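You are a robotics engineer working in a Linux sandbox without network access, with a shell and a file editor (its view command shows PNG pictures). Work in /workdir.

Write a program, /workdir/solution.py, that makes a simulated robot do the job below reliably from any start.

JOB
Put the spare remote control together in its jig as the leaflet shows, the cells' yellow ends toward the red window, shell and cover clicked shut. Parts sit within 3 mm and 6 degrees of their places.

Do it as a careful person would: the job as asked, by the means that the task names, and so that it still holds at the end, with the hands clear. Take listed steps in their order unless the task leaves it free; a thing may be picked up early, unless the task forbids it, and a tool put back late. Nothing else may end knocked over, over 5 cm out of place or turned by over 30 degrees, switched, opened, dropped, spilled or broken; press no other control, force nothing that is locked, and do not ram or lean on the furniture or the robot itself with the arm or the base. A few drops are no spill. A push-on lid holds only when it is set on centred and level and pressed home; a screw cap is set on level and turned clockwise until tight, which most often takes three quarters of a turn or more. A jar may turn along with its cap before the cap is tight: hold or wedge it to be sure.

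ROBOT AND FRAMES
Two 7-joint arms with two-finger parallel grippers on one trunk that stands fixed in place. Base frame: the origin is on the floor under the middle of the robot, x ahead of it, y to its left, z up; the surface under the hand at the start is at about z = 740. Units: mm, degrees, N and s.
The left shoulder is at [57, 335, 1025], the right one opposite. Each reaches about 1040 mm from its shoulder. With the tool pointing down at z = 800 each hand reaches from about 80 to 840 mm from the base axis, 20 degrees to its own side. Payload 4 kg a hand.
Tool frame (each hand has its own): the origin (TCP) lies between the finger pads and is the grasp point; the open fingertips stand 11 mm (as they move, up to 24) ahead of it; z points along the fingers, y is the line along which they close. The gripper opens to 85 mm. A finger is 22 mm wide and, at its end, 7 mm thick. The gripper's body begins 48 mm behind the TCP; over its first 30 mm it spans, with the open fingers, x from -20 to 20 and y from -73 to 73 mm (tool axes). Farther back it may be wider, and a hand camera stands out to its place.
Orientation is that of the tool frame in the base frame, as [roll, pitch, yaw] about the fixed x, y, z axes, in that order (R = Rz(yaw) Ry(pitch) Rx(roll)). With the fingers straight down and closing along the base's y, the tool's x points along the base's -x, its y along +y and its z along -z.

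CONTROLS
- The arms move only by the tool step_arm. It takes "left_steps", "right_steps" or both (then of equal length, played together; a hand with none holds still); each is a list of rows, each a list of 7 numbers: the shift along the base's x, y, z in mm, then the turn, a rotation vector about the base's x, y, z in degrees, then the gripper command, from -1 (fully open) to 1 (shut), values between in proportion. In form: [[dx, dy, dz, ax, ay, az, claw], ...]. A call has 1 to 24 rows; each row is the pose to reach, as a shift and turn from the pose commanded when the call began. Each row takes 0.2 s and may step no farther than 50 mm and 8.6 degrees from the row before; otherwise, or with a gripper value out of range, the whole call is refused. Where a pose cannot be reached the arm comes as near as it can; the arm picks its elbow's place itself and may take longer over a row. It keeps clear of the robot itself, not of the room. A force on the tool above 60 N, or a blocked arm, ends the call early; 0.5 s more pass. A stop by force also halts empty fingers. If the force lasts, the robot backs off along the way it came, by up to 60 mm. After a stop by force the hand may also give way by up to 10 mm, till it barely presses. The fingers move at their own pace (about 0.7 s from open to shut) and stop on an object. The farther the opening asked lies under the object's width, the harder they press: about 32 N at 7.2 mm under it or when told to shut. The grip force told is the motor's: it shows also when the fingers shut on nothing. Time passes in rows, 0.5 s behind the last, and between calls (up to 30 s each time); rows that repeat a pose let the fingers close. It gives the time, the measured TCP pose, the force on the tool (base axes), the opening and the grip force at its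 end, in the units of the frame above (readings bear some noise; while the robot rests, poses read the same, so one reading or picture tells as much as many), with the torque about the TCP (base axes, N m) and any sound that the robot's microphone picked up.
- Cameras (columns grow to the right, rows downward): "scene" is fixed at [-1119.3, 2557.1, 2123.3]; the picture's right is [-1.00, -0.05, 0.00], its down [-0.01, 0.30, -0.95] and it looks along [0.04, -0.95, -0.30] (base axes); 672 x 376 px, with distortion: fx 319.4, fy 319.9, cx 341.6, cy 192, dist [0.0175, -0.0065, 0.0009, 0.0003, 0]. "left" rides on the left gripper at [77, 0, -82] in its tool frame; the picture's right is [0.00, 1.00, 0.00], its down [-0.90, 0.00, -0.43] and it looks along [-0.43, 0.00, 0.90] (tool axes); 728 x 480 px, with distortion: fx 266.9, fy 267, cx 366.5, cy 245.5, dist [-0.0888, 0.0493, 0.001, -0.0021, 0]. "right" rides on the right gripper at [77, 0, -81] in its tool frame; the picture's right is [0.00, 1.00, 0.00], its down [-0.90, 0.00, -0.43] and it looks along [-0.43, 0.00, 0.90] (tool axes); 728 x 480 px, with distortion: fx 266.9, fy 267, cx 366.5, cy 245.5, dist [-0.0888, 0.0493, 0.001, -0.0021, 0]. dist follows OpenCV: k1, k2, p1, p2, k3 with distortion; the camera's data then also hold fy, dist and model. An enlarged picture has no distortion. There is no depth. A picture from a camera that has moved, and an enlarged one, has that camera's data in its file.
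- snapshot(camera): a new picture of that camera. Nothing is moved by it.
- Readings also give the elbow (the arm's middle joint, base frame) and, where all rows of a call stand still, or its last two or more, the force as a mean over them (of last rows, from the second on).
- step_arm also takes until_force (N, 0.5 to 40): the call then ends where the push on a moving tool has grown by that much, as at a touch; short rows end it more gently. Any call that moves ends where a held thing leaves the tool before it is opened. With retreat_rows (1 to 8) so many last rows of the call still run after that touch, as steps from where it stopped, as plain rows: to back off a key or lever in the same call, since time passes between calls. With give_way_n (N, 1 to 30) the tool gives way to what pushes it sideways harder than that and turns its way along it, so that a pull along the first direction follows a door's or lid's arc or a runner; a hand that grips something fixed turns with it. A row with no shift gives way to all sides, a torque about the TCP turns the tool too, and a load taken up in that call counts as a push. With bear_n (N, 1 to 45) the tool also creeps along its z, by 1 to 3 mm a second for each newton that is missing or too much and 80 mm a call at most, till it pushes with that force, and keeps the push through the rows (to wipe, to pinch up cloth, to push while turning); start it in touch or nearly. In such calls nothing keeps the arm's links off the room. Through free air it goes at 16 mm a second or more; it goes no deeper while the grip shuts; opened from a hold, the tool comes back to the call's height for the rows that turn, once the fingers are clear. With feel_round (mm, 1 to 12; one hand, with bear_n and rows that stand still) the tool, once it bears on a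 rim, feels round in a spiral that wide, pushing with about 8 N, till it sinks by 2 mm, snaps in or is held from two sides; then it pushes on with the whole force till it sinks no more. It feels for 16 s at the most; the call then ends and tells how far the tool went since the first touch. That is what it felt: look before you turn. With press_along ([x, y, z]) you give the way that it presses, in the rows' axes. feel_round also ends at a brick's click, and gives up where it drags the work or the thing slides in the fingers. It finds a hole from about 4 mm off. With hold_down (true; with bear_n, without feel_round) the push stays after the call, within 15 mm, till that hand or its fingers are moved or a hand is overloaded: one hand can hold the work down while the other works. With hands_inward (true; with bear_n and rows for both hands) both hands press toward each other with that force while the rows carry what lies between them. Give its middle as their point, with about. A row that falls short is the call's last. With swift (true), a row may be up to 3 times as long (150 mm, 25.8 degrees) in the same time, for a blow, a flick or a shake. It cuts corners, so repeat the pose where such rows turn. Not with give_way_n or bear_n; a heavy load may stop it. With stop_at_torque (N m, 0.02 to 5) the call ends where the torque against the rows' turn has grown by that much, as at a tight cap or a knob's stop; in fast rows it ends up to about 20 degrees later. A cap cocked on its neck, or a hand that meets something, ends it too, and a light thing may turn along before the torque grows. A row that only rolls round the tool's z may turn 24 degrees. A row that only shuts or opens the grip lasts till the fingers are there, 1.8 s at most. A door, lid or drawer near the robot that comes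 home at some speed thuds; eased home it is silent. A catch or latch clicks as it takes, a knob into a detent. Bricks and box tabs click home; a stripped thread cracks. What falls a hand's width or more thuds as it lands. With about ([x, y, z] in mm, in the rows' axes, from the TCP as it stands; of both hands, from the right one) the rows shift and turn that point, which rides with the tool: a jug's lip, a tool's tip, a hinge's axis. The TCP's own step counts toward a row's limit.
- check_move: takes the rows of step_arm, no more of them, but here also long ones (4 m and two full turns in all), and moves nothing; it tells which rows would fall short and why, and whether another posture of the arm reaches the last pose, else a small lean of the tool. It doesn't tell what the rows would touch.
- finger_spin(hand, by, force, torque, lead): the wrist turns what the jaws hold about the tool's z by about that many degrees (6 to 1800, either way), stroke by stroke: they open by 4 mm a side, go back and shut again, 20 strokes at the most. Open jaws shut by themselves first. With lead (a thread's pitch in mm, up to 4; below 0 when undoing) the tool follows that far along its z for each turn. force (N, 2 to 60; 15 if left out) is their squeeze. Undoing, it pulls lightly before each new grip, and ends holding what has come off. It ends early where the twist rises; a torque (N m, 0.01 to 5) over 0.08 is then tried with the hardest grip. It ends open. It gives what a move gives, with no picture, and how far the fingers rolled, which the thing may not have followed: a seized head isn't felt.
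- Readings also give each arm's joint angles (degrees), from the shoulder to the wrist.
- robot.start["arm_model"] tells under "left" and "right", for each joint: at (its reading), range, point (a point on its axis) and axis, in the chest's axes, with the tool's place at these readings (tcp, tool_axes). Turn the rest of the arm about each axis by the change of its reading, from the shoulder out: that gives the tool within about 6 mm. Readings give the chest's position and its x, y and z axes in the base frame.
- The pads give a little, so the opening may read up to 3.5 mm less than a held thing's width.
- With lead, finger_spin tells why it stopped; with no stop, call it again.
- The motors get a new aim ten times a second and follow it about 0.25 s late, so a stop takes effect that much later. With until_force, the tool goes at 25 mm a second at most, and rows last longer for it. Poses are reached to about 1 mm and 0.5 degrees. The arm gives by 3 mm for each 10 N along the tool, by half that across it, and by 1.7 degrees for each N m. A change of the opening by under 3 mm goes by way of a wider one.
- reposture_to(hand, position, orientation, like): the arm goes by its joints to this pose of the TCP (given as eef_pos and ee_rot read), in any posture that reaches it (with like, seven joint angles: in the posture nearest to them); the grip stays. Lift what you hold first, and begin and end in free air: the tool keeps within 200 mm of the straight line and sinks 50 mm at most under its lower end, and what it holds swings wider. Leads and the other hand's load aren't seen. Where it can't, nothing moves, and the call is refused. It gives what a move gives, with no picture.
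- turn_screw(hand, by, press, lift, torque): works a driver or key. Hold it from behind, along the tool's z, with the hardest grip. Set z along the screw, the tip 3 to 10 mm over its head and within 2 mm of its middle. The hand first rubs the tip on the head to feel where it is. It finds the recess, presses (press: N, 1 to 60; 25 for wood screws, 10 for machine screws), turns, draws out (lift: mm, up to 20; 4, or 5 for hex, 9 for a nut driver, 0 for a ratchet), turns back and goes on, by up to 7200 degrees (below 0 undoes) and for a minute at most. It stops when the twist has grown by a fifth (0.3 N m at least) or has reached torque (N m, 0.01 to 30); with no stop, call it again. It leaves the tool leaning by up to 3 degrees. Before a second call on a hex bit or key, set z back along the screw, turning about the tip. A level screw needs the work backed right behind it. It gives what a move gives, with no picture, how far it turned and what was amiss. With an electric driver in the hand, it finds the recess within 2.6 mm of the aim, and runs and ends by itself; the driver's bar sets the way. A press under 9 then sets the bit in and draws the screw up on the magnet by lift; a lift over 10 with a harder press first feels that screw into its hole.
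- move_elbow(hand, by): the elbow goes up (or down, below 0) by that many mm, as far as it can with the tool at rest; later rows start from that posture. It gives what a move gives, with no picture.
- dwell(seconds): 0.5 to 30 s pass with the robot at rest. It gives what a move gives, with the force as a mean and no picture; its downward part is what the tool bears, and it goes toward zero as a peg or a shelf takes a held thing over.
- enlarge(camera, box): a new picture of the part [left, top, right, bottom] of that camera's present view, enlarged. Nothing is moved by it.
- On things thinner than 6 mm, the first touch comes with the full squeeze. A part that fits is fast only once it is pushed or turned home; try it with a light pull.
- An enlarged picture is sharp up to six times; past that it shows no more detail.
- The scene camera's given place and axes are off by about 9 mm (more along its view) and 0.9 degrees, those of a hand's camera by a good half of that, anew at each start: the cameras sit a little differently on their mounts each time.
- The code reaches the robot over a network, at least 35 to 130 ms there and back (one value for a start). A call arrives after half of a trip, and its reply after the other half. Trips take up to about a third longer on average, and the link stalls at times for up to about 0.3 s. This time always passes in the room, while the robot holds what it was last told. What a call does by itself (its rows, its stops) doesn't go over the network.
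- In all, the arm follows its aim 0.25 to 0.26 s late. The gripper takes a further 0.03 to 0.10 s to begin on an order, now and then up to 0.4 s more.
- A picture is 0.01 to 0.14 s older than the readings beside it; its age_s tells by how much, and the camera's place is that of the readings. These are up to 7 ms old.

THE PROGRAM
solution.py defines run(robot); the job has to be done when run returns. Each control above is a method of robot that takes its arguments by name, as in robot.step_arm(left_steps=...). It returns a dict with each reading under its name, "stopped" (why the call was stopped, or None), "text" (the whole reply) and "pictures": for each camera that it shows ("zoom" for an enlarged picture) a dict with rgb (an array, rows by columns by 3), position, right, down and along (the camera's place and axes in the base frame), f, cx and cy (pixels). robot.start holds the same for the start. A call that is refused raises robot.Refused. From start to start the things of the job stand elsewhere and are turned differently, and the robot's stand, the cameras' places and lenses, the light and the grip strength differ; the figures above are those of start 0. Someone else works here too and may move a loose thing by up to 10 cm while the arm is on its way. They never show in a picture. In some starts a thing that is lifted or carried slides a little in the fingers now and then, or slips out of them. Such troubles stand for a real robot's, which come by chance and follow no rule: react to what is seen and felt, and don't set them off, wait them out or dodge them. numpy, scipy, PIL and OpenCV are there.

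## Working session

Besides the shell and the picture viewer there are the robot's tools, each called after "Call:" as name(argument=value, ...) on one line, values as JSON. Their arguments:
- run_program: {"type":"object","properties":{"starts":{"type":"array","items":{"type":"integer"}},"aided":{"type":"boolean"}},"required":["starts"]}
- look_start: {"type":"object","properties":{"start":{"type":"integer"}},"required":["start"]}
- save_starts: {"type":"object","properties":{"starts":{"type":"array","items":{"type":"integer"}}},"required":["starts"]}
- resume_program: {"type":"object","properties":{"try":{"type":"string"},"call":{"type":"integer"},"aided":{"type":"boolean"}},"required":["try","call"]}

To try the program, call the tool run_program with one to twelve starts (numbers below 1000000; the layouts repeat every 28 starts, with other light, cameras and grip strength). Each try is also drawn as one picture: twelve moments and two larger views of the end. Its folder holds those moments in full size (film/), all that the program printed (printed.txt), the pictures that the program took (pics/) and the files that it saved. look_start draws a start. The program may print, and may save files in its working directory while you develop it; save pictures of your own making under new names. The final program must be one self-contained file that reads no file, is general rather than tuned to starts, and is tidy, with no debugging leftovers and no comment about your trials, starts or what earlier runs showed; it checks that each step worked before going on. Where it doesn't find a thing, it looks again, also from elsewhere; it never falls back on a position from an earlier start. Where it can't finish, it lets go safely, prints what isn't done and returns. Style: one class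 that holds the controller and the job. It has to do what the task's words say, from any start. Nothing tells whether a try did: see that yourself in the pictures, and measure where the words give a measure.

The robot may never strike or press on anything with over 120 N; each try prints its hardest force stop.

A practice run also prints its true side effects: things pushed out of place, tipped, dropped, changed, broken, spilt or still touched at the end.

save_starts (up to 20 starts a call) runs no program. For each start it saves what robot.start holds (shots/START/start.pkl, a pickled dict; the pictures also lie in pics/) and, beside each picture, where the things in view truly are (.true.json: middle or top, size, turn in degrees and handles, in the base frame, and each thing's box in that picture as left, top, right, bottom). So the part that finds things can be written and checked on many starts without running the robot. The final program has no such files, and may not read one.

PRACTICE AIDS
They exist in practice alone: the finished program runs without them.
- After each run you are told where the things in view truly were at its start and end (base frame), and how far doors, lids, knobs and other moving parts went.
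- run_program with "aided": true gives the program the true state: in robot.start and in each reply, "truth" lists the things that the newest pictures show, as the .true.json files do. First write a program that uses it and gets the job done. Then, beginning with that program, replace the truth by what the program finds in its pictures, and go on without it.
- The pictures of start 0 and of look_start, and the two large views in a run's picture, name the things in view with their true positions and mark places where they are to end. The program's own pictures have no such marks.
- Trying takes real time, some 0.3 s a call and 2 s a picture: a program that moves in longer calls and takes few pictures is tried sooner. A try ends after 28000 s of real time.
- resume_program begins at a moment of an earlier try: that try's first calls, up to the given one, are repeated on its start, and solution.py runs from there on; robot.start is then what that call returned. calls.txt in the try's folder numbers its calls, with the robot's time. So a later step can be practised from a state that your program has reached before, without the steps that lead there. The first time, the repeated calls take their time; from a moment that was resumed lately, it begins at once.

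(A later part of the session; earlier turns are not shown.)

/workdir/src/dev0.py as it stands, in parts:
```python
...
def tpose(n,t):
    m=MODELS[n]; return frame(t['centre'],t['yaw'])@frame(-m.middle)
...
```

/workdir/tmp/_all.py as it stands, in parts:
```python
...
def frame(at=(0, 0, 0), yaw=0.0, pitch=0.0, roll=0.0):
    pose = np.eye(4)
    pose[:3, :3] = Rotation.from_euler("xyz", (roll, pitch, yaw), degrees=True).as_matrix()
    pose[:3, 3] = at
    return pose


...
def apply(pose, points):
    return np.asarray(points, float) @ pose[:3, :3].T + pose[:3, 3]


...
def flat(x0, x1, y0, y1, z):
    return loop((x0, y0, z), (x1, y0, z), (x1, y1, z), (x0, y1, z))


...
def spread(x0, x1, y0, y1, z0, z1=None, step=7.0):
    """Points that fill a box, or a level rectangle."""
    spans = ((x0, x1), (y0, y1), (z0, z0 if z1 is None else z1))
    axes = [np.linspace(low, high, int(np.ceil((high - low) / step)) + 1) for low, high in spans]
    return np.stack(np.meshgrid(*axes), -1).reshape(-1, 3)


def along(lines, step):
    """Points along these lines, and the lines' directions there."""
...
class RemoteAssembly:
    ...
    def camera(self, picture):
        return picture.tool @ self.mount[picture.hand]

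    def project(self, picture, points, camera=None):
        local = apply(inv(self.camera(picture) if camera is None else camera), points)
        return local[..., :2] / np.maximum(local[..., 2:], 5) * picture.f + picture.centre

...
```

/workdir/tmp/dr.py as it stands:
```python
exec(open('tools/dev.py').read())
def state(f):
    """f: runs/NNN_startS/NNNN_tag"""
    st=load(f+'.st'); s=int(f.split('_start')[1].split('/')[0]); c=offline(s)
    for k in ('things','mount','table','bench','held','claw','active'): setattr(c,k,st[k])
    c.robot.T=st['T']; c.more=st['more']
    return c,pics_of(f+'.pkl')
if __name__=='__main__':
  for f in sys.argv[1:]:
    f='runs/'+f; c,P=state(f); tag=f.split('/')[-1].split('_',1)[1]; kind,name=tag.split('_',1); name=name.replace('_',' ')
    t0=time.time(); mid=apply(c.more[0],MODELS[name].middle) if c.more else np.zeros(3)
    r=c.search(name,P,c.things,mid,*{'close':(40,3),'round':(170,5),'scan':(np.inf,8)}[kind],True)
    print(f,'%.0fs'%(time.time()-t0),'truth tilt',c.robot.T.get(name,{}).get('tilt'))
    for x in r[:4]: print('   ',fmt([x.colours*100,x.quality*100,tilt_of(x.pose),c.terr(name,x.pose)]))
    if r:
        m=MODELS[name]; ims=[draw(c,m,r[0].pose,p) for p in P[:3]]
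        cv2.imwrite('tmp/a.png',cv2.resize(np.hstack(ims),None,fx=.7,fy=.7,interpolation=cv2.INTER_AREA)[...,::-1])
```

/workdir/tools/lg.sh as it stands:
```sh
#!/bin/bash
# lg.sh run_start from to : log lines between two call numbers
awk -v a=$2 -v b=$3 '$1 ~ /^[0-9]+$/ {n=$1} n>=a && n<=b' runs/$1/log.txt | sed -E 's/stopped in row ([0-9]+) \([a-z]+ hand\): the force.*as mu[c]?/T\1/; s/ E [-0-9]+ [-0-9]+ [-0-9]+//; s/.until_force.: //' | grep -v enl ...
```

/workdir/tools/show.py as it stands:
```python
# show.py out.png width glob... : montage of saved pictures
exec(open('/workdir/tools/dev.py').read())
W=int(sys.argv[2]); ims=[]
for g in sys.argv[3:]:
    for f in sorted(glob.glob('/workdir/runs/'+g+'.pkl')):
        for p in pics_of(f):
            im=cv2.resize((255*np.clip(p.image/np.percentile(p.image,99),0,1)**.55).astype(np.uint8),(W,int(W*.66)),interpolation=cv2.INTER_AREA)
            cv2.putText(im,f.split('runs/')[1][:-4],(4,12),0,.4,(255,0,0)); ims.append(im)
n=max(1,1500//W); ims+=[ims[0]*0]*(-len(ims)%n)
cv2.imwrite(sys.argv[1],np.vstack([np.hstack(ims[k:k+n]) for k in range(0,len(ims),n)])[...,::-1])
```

```bash
cd /workdir; f(){ grep -v -E " (miss|found|cal|hover|table|grip|held) " runs/025_start$1/notes.txt | awk -v a=$2 -v b=$3 '$1>=a && $1<=b' | cut -c1-150; }; echo == 38; f 38 285 420; f 38 620 660; echo == 41; f 41 380 640; echo == 42; f 42 480 760; ls runs/025_start38 | grep -E "cover.pkl"
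```

```text
== 38
289 down back shell [0 0] 0.0 [-0.3 0.0 1.4 0.3 -0.1 0.1]
294 press back shell [8] -0.3 1
297 press back shell [8] -0.5 1
302 set back shell [-0.3 0.5 0.0 1.3 0.2 0.2] 0.86 truth [0.2 0.5 0.3 -0.3 0.0]
312 seen spring [0.7 0.50 5.9 [68.5 252.1 -2.2 136.3 0.0]]
312 SETBACK spring no hand can move the spring to a free place
323 seen spring [0.7 0.44 4.7 [66.5 298.2 -1.8 136.8 0.0]]
342 seen spring [0.8 0.32 91.3 [-120.8 203.5 34.6 4.1 0.0]]
352 seen spring [0.6 0.43 6.1 [67.0 296.5 -2.5 136.2 0.0]]
361 seen spring [0.7 0.33 3.8 [-124.9 183.8 38.8 -49.3 0.0]]
361 TRUTH LEAD spring [800.0 -21.0 747.0] 46.0 0
370 seen spring [0.8 0.91 0.5 [-0.8 -0.6 0.0 0.5 0.0]]
370 plan spring left 20.0 4.9 20.9 False 3.8
399 seen spring [0.8 0.82 0.2 [-1.2 -0.7 -0.4 0.0 0.0]]
399 plan spring left 0.0 4.9 20.9 True 0.0
417 down spring [0 0] 8.3 [0.9 0.0 9.5 0.0 1.3 -0.1]
419 down spring [0 0] 8.3 [-0.5 1.1 8.6 0.0 1.1 -0.1]
630 seen cover [1.0 0.34 2.2 [36.1 -76.8 10.6 15.0 39.0]]
639 seen cover [1.0 0.46 4.4 [36.5 -48.5 11.8 -167.0 39.0]]
648 seen cover [1.0 0.43 7.0 [36.7 -49.8 13.5 -167.1 39.0]]
657 seen cover [1.0 0.48 4.3 [36.6 -59.2 11.5 12.7 39.0]]
657 SETBACK cover no hand can move the cover to a free place
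== 41
383 INJECT spring 120
384 SETBACK spring it slipped from the fingers
393 seen spring [0.7 0.59 5.0 [90.3 49.3 41.8 100.4 0.0]]
402 seen spring [0.7 0.46 4.6 [63.1 -14.3 10.6 -79.4 0.0]]
422 seen spring [0.8 0.20 5.3 [61.2 -52.4 13.9 -82.4 0.0]]
431 seen spring [0.8 0.35 3.9 [102.7 53.8 25.5 101.2 0.0]]
440 seen spring [0.7 0.58 93.5 [59.7 -51.0 5.4 -38.2 0.0]]
440 plan spring left 80.0 31.0 47.0 False 1.5
444 SETBACK spring the spring is not where it was
455 seen spring [0.8 0.29 4.6 [58.8 -51.1 10.4 -76.9 0.0]]
473 seen spring [0.6 0.59 87.8 [60.0 10.1 5.4 -95.6 0.0]]
482 seen spring [0.7 0.38 91.0 [91.9 62.6 31.3 -1.4 0.0]]
490 seen spring [0.7 0.35 90.3 [91.9 53.4 31.3 -163.4 0.0]]
499 seen spring [0.7 0.41 3.8 [62.6 -20.7 7.5 -77.9 0.0]]
499 TRUTH LEAD spring [477.0 -50.0 747.0] -101.0 0
507 seen spring [0.6 0.62 91.3 [59.9 -1.0 5.5 65.7 0.0]]
507 TRUTH FIT 0.71 3.0 [0.3 0.6 -0.1 0.2 0.0]
507 plan spring left 0.0 4.9 20.9 True 0.0
525 down spring [0 0] 8.3 [1.6 -0.3 8.2 -0.6 0.5 -0.1]
527 down spring [0 0] 8.3 [-1.3 -0.3 8.6 -0.9 0.4 -0.1]
534 set spring [0.3 0.9 2.4 -0.3 0.7 -0.1] 0.54 truth [0.3 6.9 -2.6 -89.9 90.0]
543 seen first cell [0.9 0.69 1.3 [-1.3 0.3 0.1 -0.8 0.0]]
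543 plan first cell left 5.0 14 30 True 0.3
546 SETBACK first cell the first cell is not where it was
556 seen first cell [0.5 0.62 1.5 [-3.7 -13.8 0.6 -179.5 150.0]]
574 seen first cell [0.9 0.79 1.4 [0.1 -0.4 -0.2 -0.0 150.0]]
574 plan first cell right 20.0 14 30 True 3.9
585 refused 23
585 refused 12
588 INJECT first cell 30
589 SETBACK first cell it slipped from the fingers
598 seen first cell [0.9 0.75 2.6 [-0.4 1.7 0.9 1.3 177.0]]
606 seen first cell [0.8 0.91 0.4 [-0.1 1.3 0.8 0.2 177.0]]
606 plan first cell left 10.0 49.8 55.8 False 3.7
632 seen first cell [0.9 0.87 0.4 [0.3 0.6 0.2 -0.6 131.0]]
632 plan first cell left 0.0 14 30 True 0.0
== 42
495 down back shell [0 0] 0.0 [-0.5 0.2 1.2 -0.1 0.1 -0.2]
500 press back shell [8] -0.4 1
503 press back shell [8] -0.3 1
508 set back shell [1.0 0.2 0.0 1.4 -0.1 -0.3] 0.69 truth [-0.4 0.0 0.3 0.1 0.0]
520 seen spring [0.6 0.32 3.0 [52.8 692.4 8.6 -73.3 0.0]]
541 seen spring [0.4 0.29 4.7 [-108.7 678.9 -9.4 124.2 0.0]]
549 seen spring [0.2 0.35 8.5 [-33.1 675.1 -12.5 -56.0 0.0]]
557 seen spring [0.4 0.11 1.6 [9.9 682.7 -8.1 156.8 0.0]]
557 TRUTH LEAD spring [762.0 -96.0 747.0] 146.0 0
568 seen spring [0.8 0.66 1.6 [0.5 -1.5 -0.0 -0.1 0.0]]
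568 plan spring right 10.0 4.9 20.9 False 1.0
574 INJECT spring 200
575 SETBACK spring it slipped from the fingers
586 seen spring [0.8 0.68 1.4 [2.5 -1.4 2.0 179.6 0.0]]
586 plan spring right 10.0 4.9 20.9 True 1.2
597 refused 35
597 refused 18
608 down spring [0 0] 8.3 [1.4 0.4 7.7 0.2 0.2 0.2]
610 down spring [0 0] 8.3 [-1.0 0.6 8.1 0.2 0.3 0.2]
617 set spring [-0.8 0.4 0.4 -0.1 -0.1 -0.2] 0.59 truth [1.0 6.3 -3.6 89.8 91.0]
627 seen first cell [0.9 0.76 0.1 [0.7 -0.0 1.0 0.0 0.0]]
627 plan first cell right 0.0 14 30 True 0.0
636 INJECT first cell 200
637 SETBACK first cell it slipped from the fingers
647 seen first cell [0.5 0.47 0.6 [3.9 14.4 0.2 179.1 26.0]]
665 seen first cell [0.9 0.58 0.0 [0.3 1.3 0.8 -0.8 26.0]]
665 plan first cell right 0.0 14 30 True 0.0
680 down first cell [0 0] 15 [-2.2 -0.3 15.2 0.3 0.1 -0.2]
682 down first cell [0 0] 6.3 [1.4 0.9 8.7 0.5 0.2 -0.2]
688 down first cell [1 0] 15 [-0.9 -0.6 14.4 -0.1 0.6 -0.2]
690 down first cell [1 0] 6.3 [1.2 -0.1 8.5 0.1 1.0 -0.1]
694 down first cell [-1 0] 15 [-2.6 -1.1 15.3 0.0 0.0 -0.2]
696 down first cell [-1 0] 6.3 [-0.1 0.0 8.1 0.1 0.1 -0.2]
707 down first cell [0 0] 15 [-1.7 -0.7 15.5 0.0 -0.8 -0.2]
709 down first cell [0 0] 6.3 [1.2 -0.0 8.8 0.2 -0.6 -0.2]
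716 down first cell [0 1] 15 [-1.6 0.2 14.5 0.4 0.3 -0.2]
718 down first cell [0 1] 6.3 [0.8 1.4 7.7 0.5 0.4 -0.2]
723 press first cell [8] 5.5 1
723 SETBACK first cell it does not sit right
733 seen first cell [0.7 0.40 0.4 [-0.1 0.6 2.7 -0.2 29.0]]
751 seen first cell [0.7 0.52 0.4 [0.2 0.7 2.8 -1.0 29.0]]
751 plan first cell left 0.0 14 30 True 0.0
0561_close_cover.pkl
0571_held_cover.pkl
0574_held_cover.pkl
0586_close_cover.pkl
0600_held_cover.pkl
0613_close_cover.pkl
0621_round_cover.pkl
0630_close_cover.pkl
0639_close_cover.pkl
0648_close_cover.pkl
0657_close_cover.pkl
0667_close_cover.pkl
0677_close_cover.pkl
```

```bash
cd /workdir; python3 tools/show.py tmp/a.png 375 '025_start41/05[12]*held_spring' '025_start41/*set_spring' '025_start42/060*held_spring' '025_start42/*set_spring' '025_start40/*held_spring' '025_start40/*set_spring' '025_start38/041*held_spring' '025_start38/*set_spring'; tools/lg.sh 025_start41 519 530; grep -h -E "(down|set) spring" runs/0{19,20,25}*/notes.txt | cut -c1-110
```

```text
## held spring [0.1 0.5 0.0 -0.7 0.0 0.1] 0.58 [0.1 0.6 -0.2 -0.6 0.1 0.3] 0.58 5.6
520 t1230 step l 9 P 579.5 35.4 823.4 R 179.9 0.4 179.9 g 5.3 F 0 0 0 J 30 50 0 70 0 59 151  
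## held spring [-0.4 0.2 0.0 -0.9 -0.0 -0.1] 0.59 [0.2 0.6 -6.0 0.1 0.0 0.2] 0.65 5.3
522 t1231 step l 1 P 580.4 32.9 820.0 R 179.9 -0.4 179.8 g 5.3 F 1 0 -0 J 30 52 0 68 -0 60 151  
523 t1232 step l 3 P 580.3 33.2 820.1 R 180.0 -0.4 179.8 g 5.3 F 0 1 0 J 30 51 0 69 -0 60 151  
## miss [-0.5 0.3 -0.4] 68.7
524 t1233 step l 2 P 580.3 33.2 819.8 R 179.5 -0.9 179.8 g 5.3 F -0 0 0 J 30 52 0 68 -0 62 151  
525 t1235 step l 6 P 579.9 33.1 810.9 R 179.5 -1.0 179.8 g 5.3 F -0 -0 -1 J 30 53 1 68 -1 60 151 {4} 
## down spring [0 0] 8.3 [1.6 -0.3 8.2 -0.6 0.5 -0.1]
526 t1237 step l 7 P 579.8 35.3 811.6 R 179.5 -0.9 179.8 g 5.3 F -0 -0 2 J 30 52 1 68 -1 60 152 {3} 
527 t1238 step l 1 P 580.1 36.0 811.3 R 179.6 -1.3 179.8 g 5.3 F 0 -0 2 J 30 52 1 68 -1 61 152 {4} 
## down spring [0 0] 8.3 [-1.3 -0.3 8.6 -0.9 0.4 -0.1]
528 t1239 step l 4 P 580.1 35.8 810.5 R 179.6 -1.3 179.8 g 12.1 F 1 0 0 J 30 53 1 68 -1 61 152  
529 t1241 step l 4 P 579.9 35.9 844.9 R 179.6 -1.2 179.8 g 12.1 F -0 0 0 J 30 50 1 66 -1 65 151  
530 t1242 step l 2 P 585.7 44.6 840.8 R 180.0 0.1 -169.5 g 85.3 F 0 0 -0 J 30 50 3 68 -2 62 143  
205 down spring [1.5 0] [1.7 -0.2 17.6] False [1.8 -0.9 8.4 -0.2 0.0 -0.2] [-0.1 0.2 -0.2]
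215 set spring [0.4 -0.2 -0.6 0.2 -0.3 1.5] 0.79 truth [-0.1 2.2 0.4 -2.0 0.0]
213 down spring [1.5 0] [0.9 -0.3 17.5] False [1.4 -1.0 8.4 -0.9 0.5 0.2] [-0.1 -0.9 -0.2]
221 set spring [0.0 0.1 0.1 0.0 -0.6 -0.3] 0.51 truth [-0.5 1.6 0.4 -1.8 0.0]
224 down spring [1.5 0] [1.7 0.1 17.5] False [1.7 0.2 9.2 0.1 1.0 -0.2] [0.2 0.1 0.5]
234 set spring [-0.0 -0.3 -0.1 0.3 -0.5 -0.1] 0.53 truth [0.5 1.2 -8.6 0.2 14.0]
334 down spring [0 0] [1.9 -0.6 7.5 0.1 -0.0 0.1] False
342 set spring [-0.2 0.2 -0.5 0.0 0.2 -0.5] 0.67 truth [0.6 1.7 0.4 1.2 0.0]
330 down spring [0 0] [2.4 0.1 8.9 0.2 0.4 -0.0] False
340 set spring [0.3 0.1 -0.3 -0.2 -0.3 -0.1] 0.69 truth [0.2 1.0 0.4 0.2 0.0]
354 down spring [0 0] [1.3 0.9 8.3 1.1 0.1 0.2] False
363 set spring [0.0 -0.6 -0.1 0.2 -0.2 0.4] 0.62 truth [0.2 1.4 -6.6 0.1 13.0]
417 down spring [0 0] 8.3 [0.9 0.0 9.5 0.0 1.3 -0.1]
419 down spring [0 0] 8.3 [-0.5 1.1 8.6 0.0 1.1 -0.1]
427 set spring [-0.2 0.3 -2.1 -0.1 -0.6 0.0] 0.78 truth [0.9 2.0 0.4 -0.1 0.0]
398 down spring [0 0] 8.3 [0.0 -0.6 8.1 -0.1 0.5 -0.1]
400 down spring [0 0] 8.3 [-0.6 -0.3 7.8 -0.1 0.3 -0.1]
407 set spring [0.2 -0.2 -0.8 -0.4 -0.5 -1.3] 0.83 truth [0.6 1.9 0.4 0.9 0.0]
525 down spring [0 0] 8.3 [1.6 -0.3 8.2 -0.6 0.5 -0.1]
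527 down spring [0 0] 8.3 [-1.3 -0.3 8.6 -0.9 0.4 -0.1]
534 set spring [0.3 0.9 2.4 -0.3 0.7 -0.1] 0.54 truth [0.3 6.9 -2.6 -89.9 90.0]
608 down spring [0 0] 8.3 [1.4 0.4 7.7 0.2 0.2 0.2]
610 down spring [0 0] 8.3 [-1.0 0.6 8.1 0.2 0.3 0.2]
617 set spring [-0.8 0.4 0.4 -0.1 -0.1 -0.2] 0.59 truth [1.0 6.3 -3.6 89.8 91.0]
```

View /workdir/tmp/a.png

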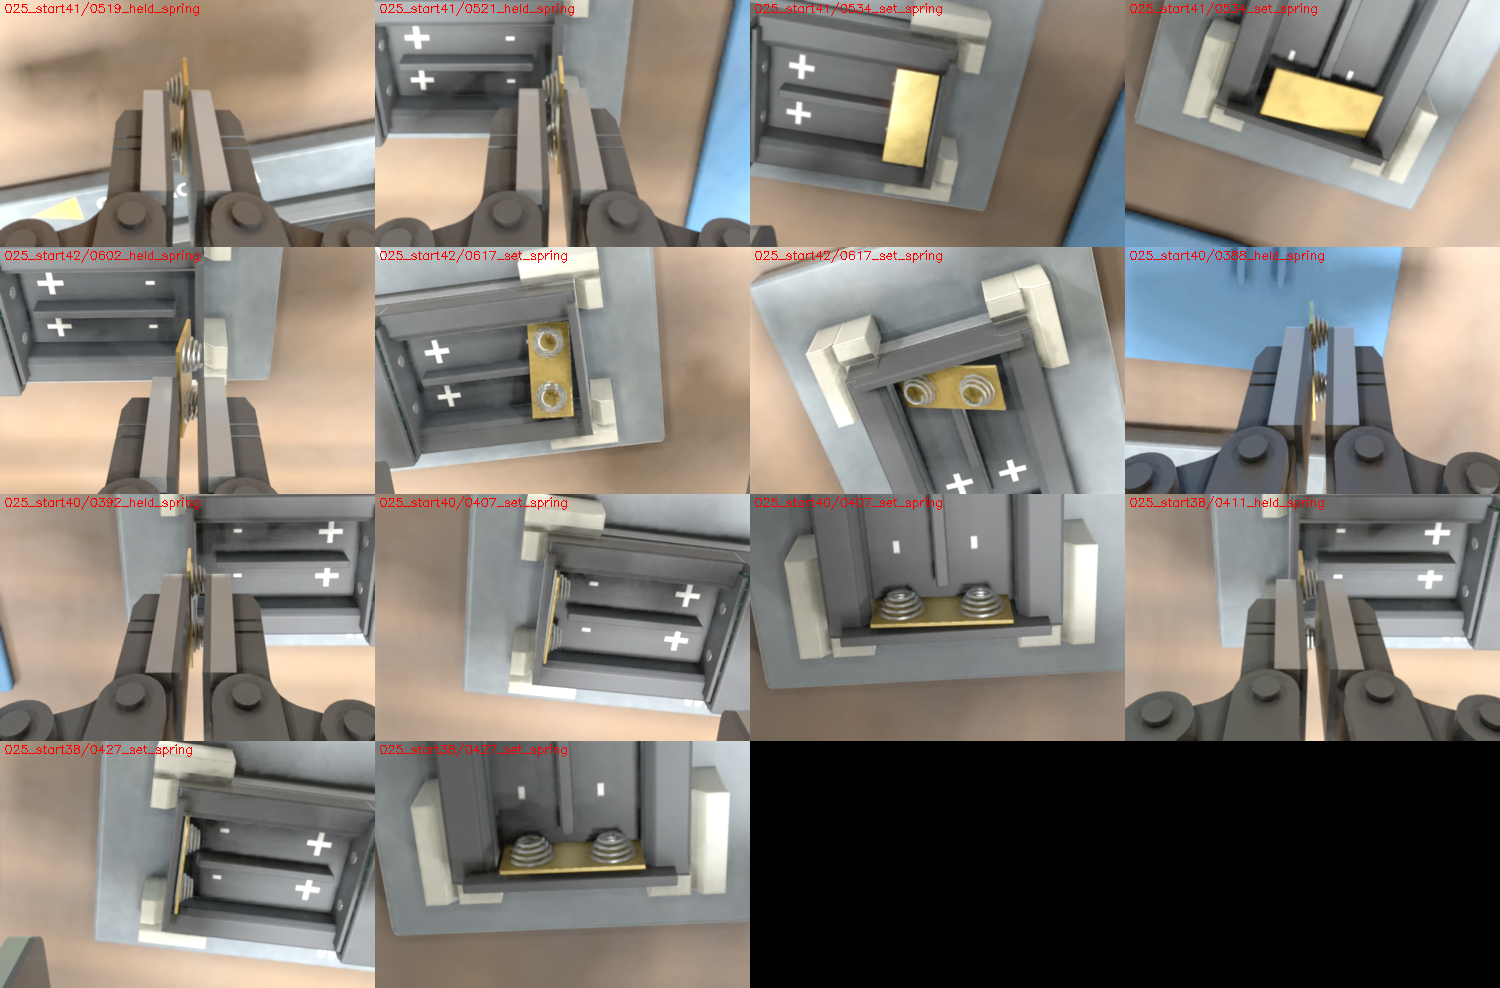

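```bash
cd /workdir; python3 tools/show.py tmp/a.png 250 '025_start38/0312*' '025_start38/0370*' '025_start41/0393*' '025_start41/0440*' '025_start41/0473*' '025_start41/0507*' '025_start42/0520*' '025_start42/0586*' '025_start37/0521*' '025_start37/0549*' '025_start37/0576*' '025_start42/0568*'; grep -h "found spring" runs/0{20,25}*/notes.txt
```

```text
54 found spring 0.7 0.85 [-0.8 0.3 0.0 -0.1 0.0]
55 found spring 0.7 0.89 [-0.7 -0.4 -0.3 0.4 0.0]
59 found spring 0.6 0.82 [-0.7 -0.3 -1.8 -0.4 0.0]
56 found spring 0.7 0.93 [1.9 0.4 -1.1 -0.3 0.0]
56 found spring 0.6 0.68 [325.1 340.6 5.9 -154.0 0.0]
54 found spring 0.6 0.84 [0.7 -0.4 0.1 0.5 0.0]
54 found spring 0.5 0.70 [-1.9 0.2 -1.6 1.5 0.0]
53 found spring 0.8 0.93 [-1.1 -0.4 1.3 -0.3 0.0]
54 found spring 0.6 0.59 [-1.1 -1.9 -8.5 -0.1 0.0]
56 found spring 0.6 0.75 [66.0 248.9 3.1 135.6 0.0]
57 found spring 0.6 0.94 [-0.5 -0.1 -4.4 -0.1 0.0]
60 found spring 0.7 0.84 [2.4 0.2 -0.2 -0.6 0.0]
54 found spring 0.8 0.85 [365.8 643.6 9.5 -123.8 0.0]
55 found spring 0.8 0.93 [114.5 686.2 -3.6 115.5 0.0]
```

View /workdir/tmp/a.png

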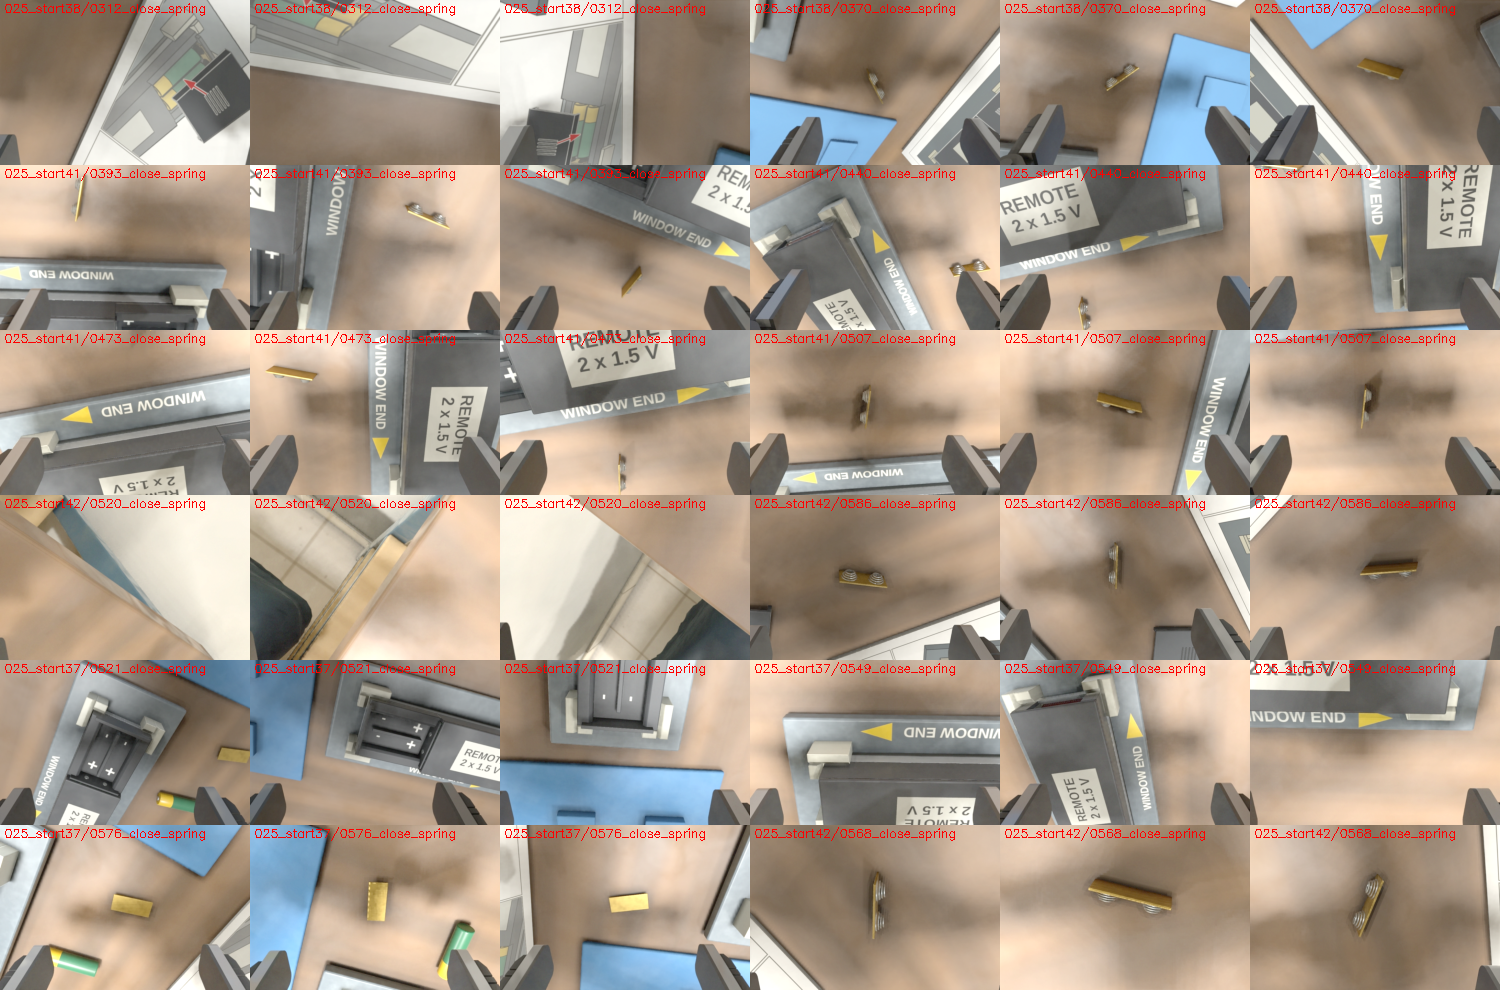

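```bash
cd /workdir; export OMP_NUM_THREADS=1; cat > tmp/col.py <<'EOF'
exec(open('tmp/dr.py').read().split("if __name__")[0])
B=[];W=[];Y=[]
img=np.zeros((500,1000,3),np.uint8)+255
def put(v,col):
    for w,p,l in v:
        x,y=int((w+.5)*140),int((0.6-p)*250)
        if 0<=x<500 and 0<=y<500: img[y,x]=col
        x,y=int((w+.5)*140),int((6-l)*120)
        if 0<=x<500 and 0<=y<500: img[y,500+x]=col
for f in sorted(glob.glob('runs/0[12][059]_*/*close_spring.pkl')):
    try: c,P=state(f[:-4])
    except Exception as e: continue
    t=c.robot.T.get('spring')
    if not t or t['tilt']>3: continue
    pose=tpose('spring',t)@frame((-1,0,0))
    if norm(pose[:3,3]-c.more[0][:3,3])>20: continue
    r=c.fit(SPRING,pose,P,(2,2,1,1,1,3))
    if r.quality<.6: continue
    o=''
    for p in P:
        eye=apply(inv(r.pose),c.camera(p)[:3,3]); side=eye[0]/norm(eye)
        pts=spread(-2.5,-2.5,-14,14,2,11.5,1) if side<0 else spread(-1.7,-1.7,-3,3,2,11.5,1)
        def val(pts):
            u=c.project(p,apply(r.pose,pts)).round().astype(int); u=u[(u>0).all(1)&(u<(727,479)).all(1)]
            l=np.log(p.image[u[:,1],u[:,0]]+2); return np.c_[l[:,0]-l[:,2],l[:,0]+l[:,2]-2*l[:,1],l.mean(1)]
        ring_=np.vstack([along(flat(-d,d,-d-8,d+8,0),1)[0] for d in (14,17,20)])
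        w=val(ring_); put(w,(0,0,255))
        if abs(side)>.2:
            b=val(pts); put(b,(200,0,0)); o+=f' | {side:5.2f} {np.median(b,0)} w {np.median(w,0)}'
    print(f[5:16],o)
for w in (0,0.5,1,1.5,2): img[:,int((w+.5)*140)]//=2; img[:,500+int((w+.5)*140)]//=2
for p in (0,-.5,-1): img[int((0.6-p)*250),:500]//=2
cv2.imwrite('tmp/a.png',img)
EOF
python3 tmp/col.py | cut -c1-170
```

```text
020_start28  |  0.35 [ 0.13 -0.62  2.86] w [-0.89 -0.21  3.94] | -0.29 [-0.08 -0.27  3.85] w [-0.9  -0.21  3.99]
020_start30  |  0.40 [ 1.97 -0.92  2.95] w [ 0.62 -0.06  3.79]
025_start37  | -0.26 [ 1.59 -0.69  3.19] w [ 0.54 -0.05  3.77] |  0.37 [ 2.05 -0.74  2.36] w [ 0.5  -0.05  3.9 ]
025_start38  |  0.24 [ 1.52 -0.58  3.06] w [ 0.58 -0.05  3.67] | -0.51 [ 2.05 -1.02  3.1 ] w [ 0.54 -0.05  3.93]
025_start38  | -0.38 [ 1.95 -0.73  2.45] w [ 0.63 -0.06  3.54] |  0.40 [ 2.01 -0.66  2.42] w [ 0.61 -0.06  3.58]
025_start40  |  0.30 [ 0.18 -0.32  3.58] w [-0.89 -0.22  4.  ] | -0.35 [-0.11 -0.58  3.02] w [-0.9  -0.21  4.19] | -0.21 [-0.27 -0.29  3.23] w [-0.89 -0.2   4.06]
025_start41  | -0.38 [ 1.82 -0.81  3.06] w [ 0.63 -0.06  3.81] | -0.25 [ 1.61 -0.68  2.99] w [ 0.46 -0.02  3.89] |  0.36 [ 1.91 -0.73  2.5 ] w [ 0.52 -0.03  3.79]
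025_start41  | -0.41 [ 1.79 -0.88  2.93] w [ 0.67 -0.08  3.59]
025_start42  |  0.49 [ 1.89 -0.94  2.93] w [ 0.59 -0.06  3.69] | -0.32 [ 1.76 -0.6   2.41] w [ 0.52 -0.04  3.76]
```

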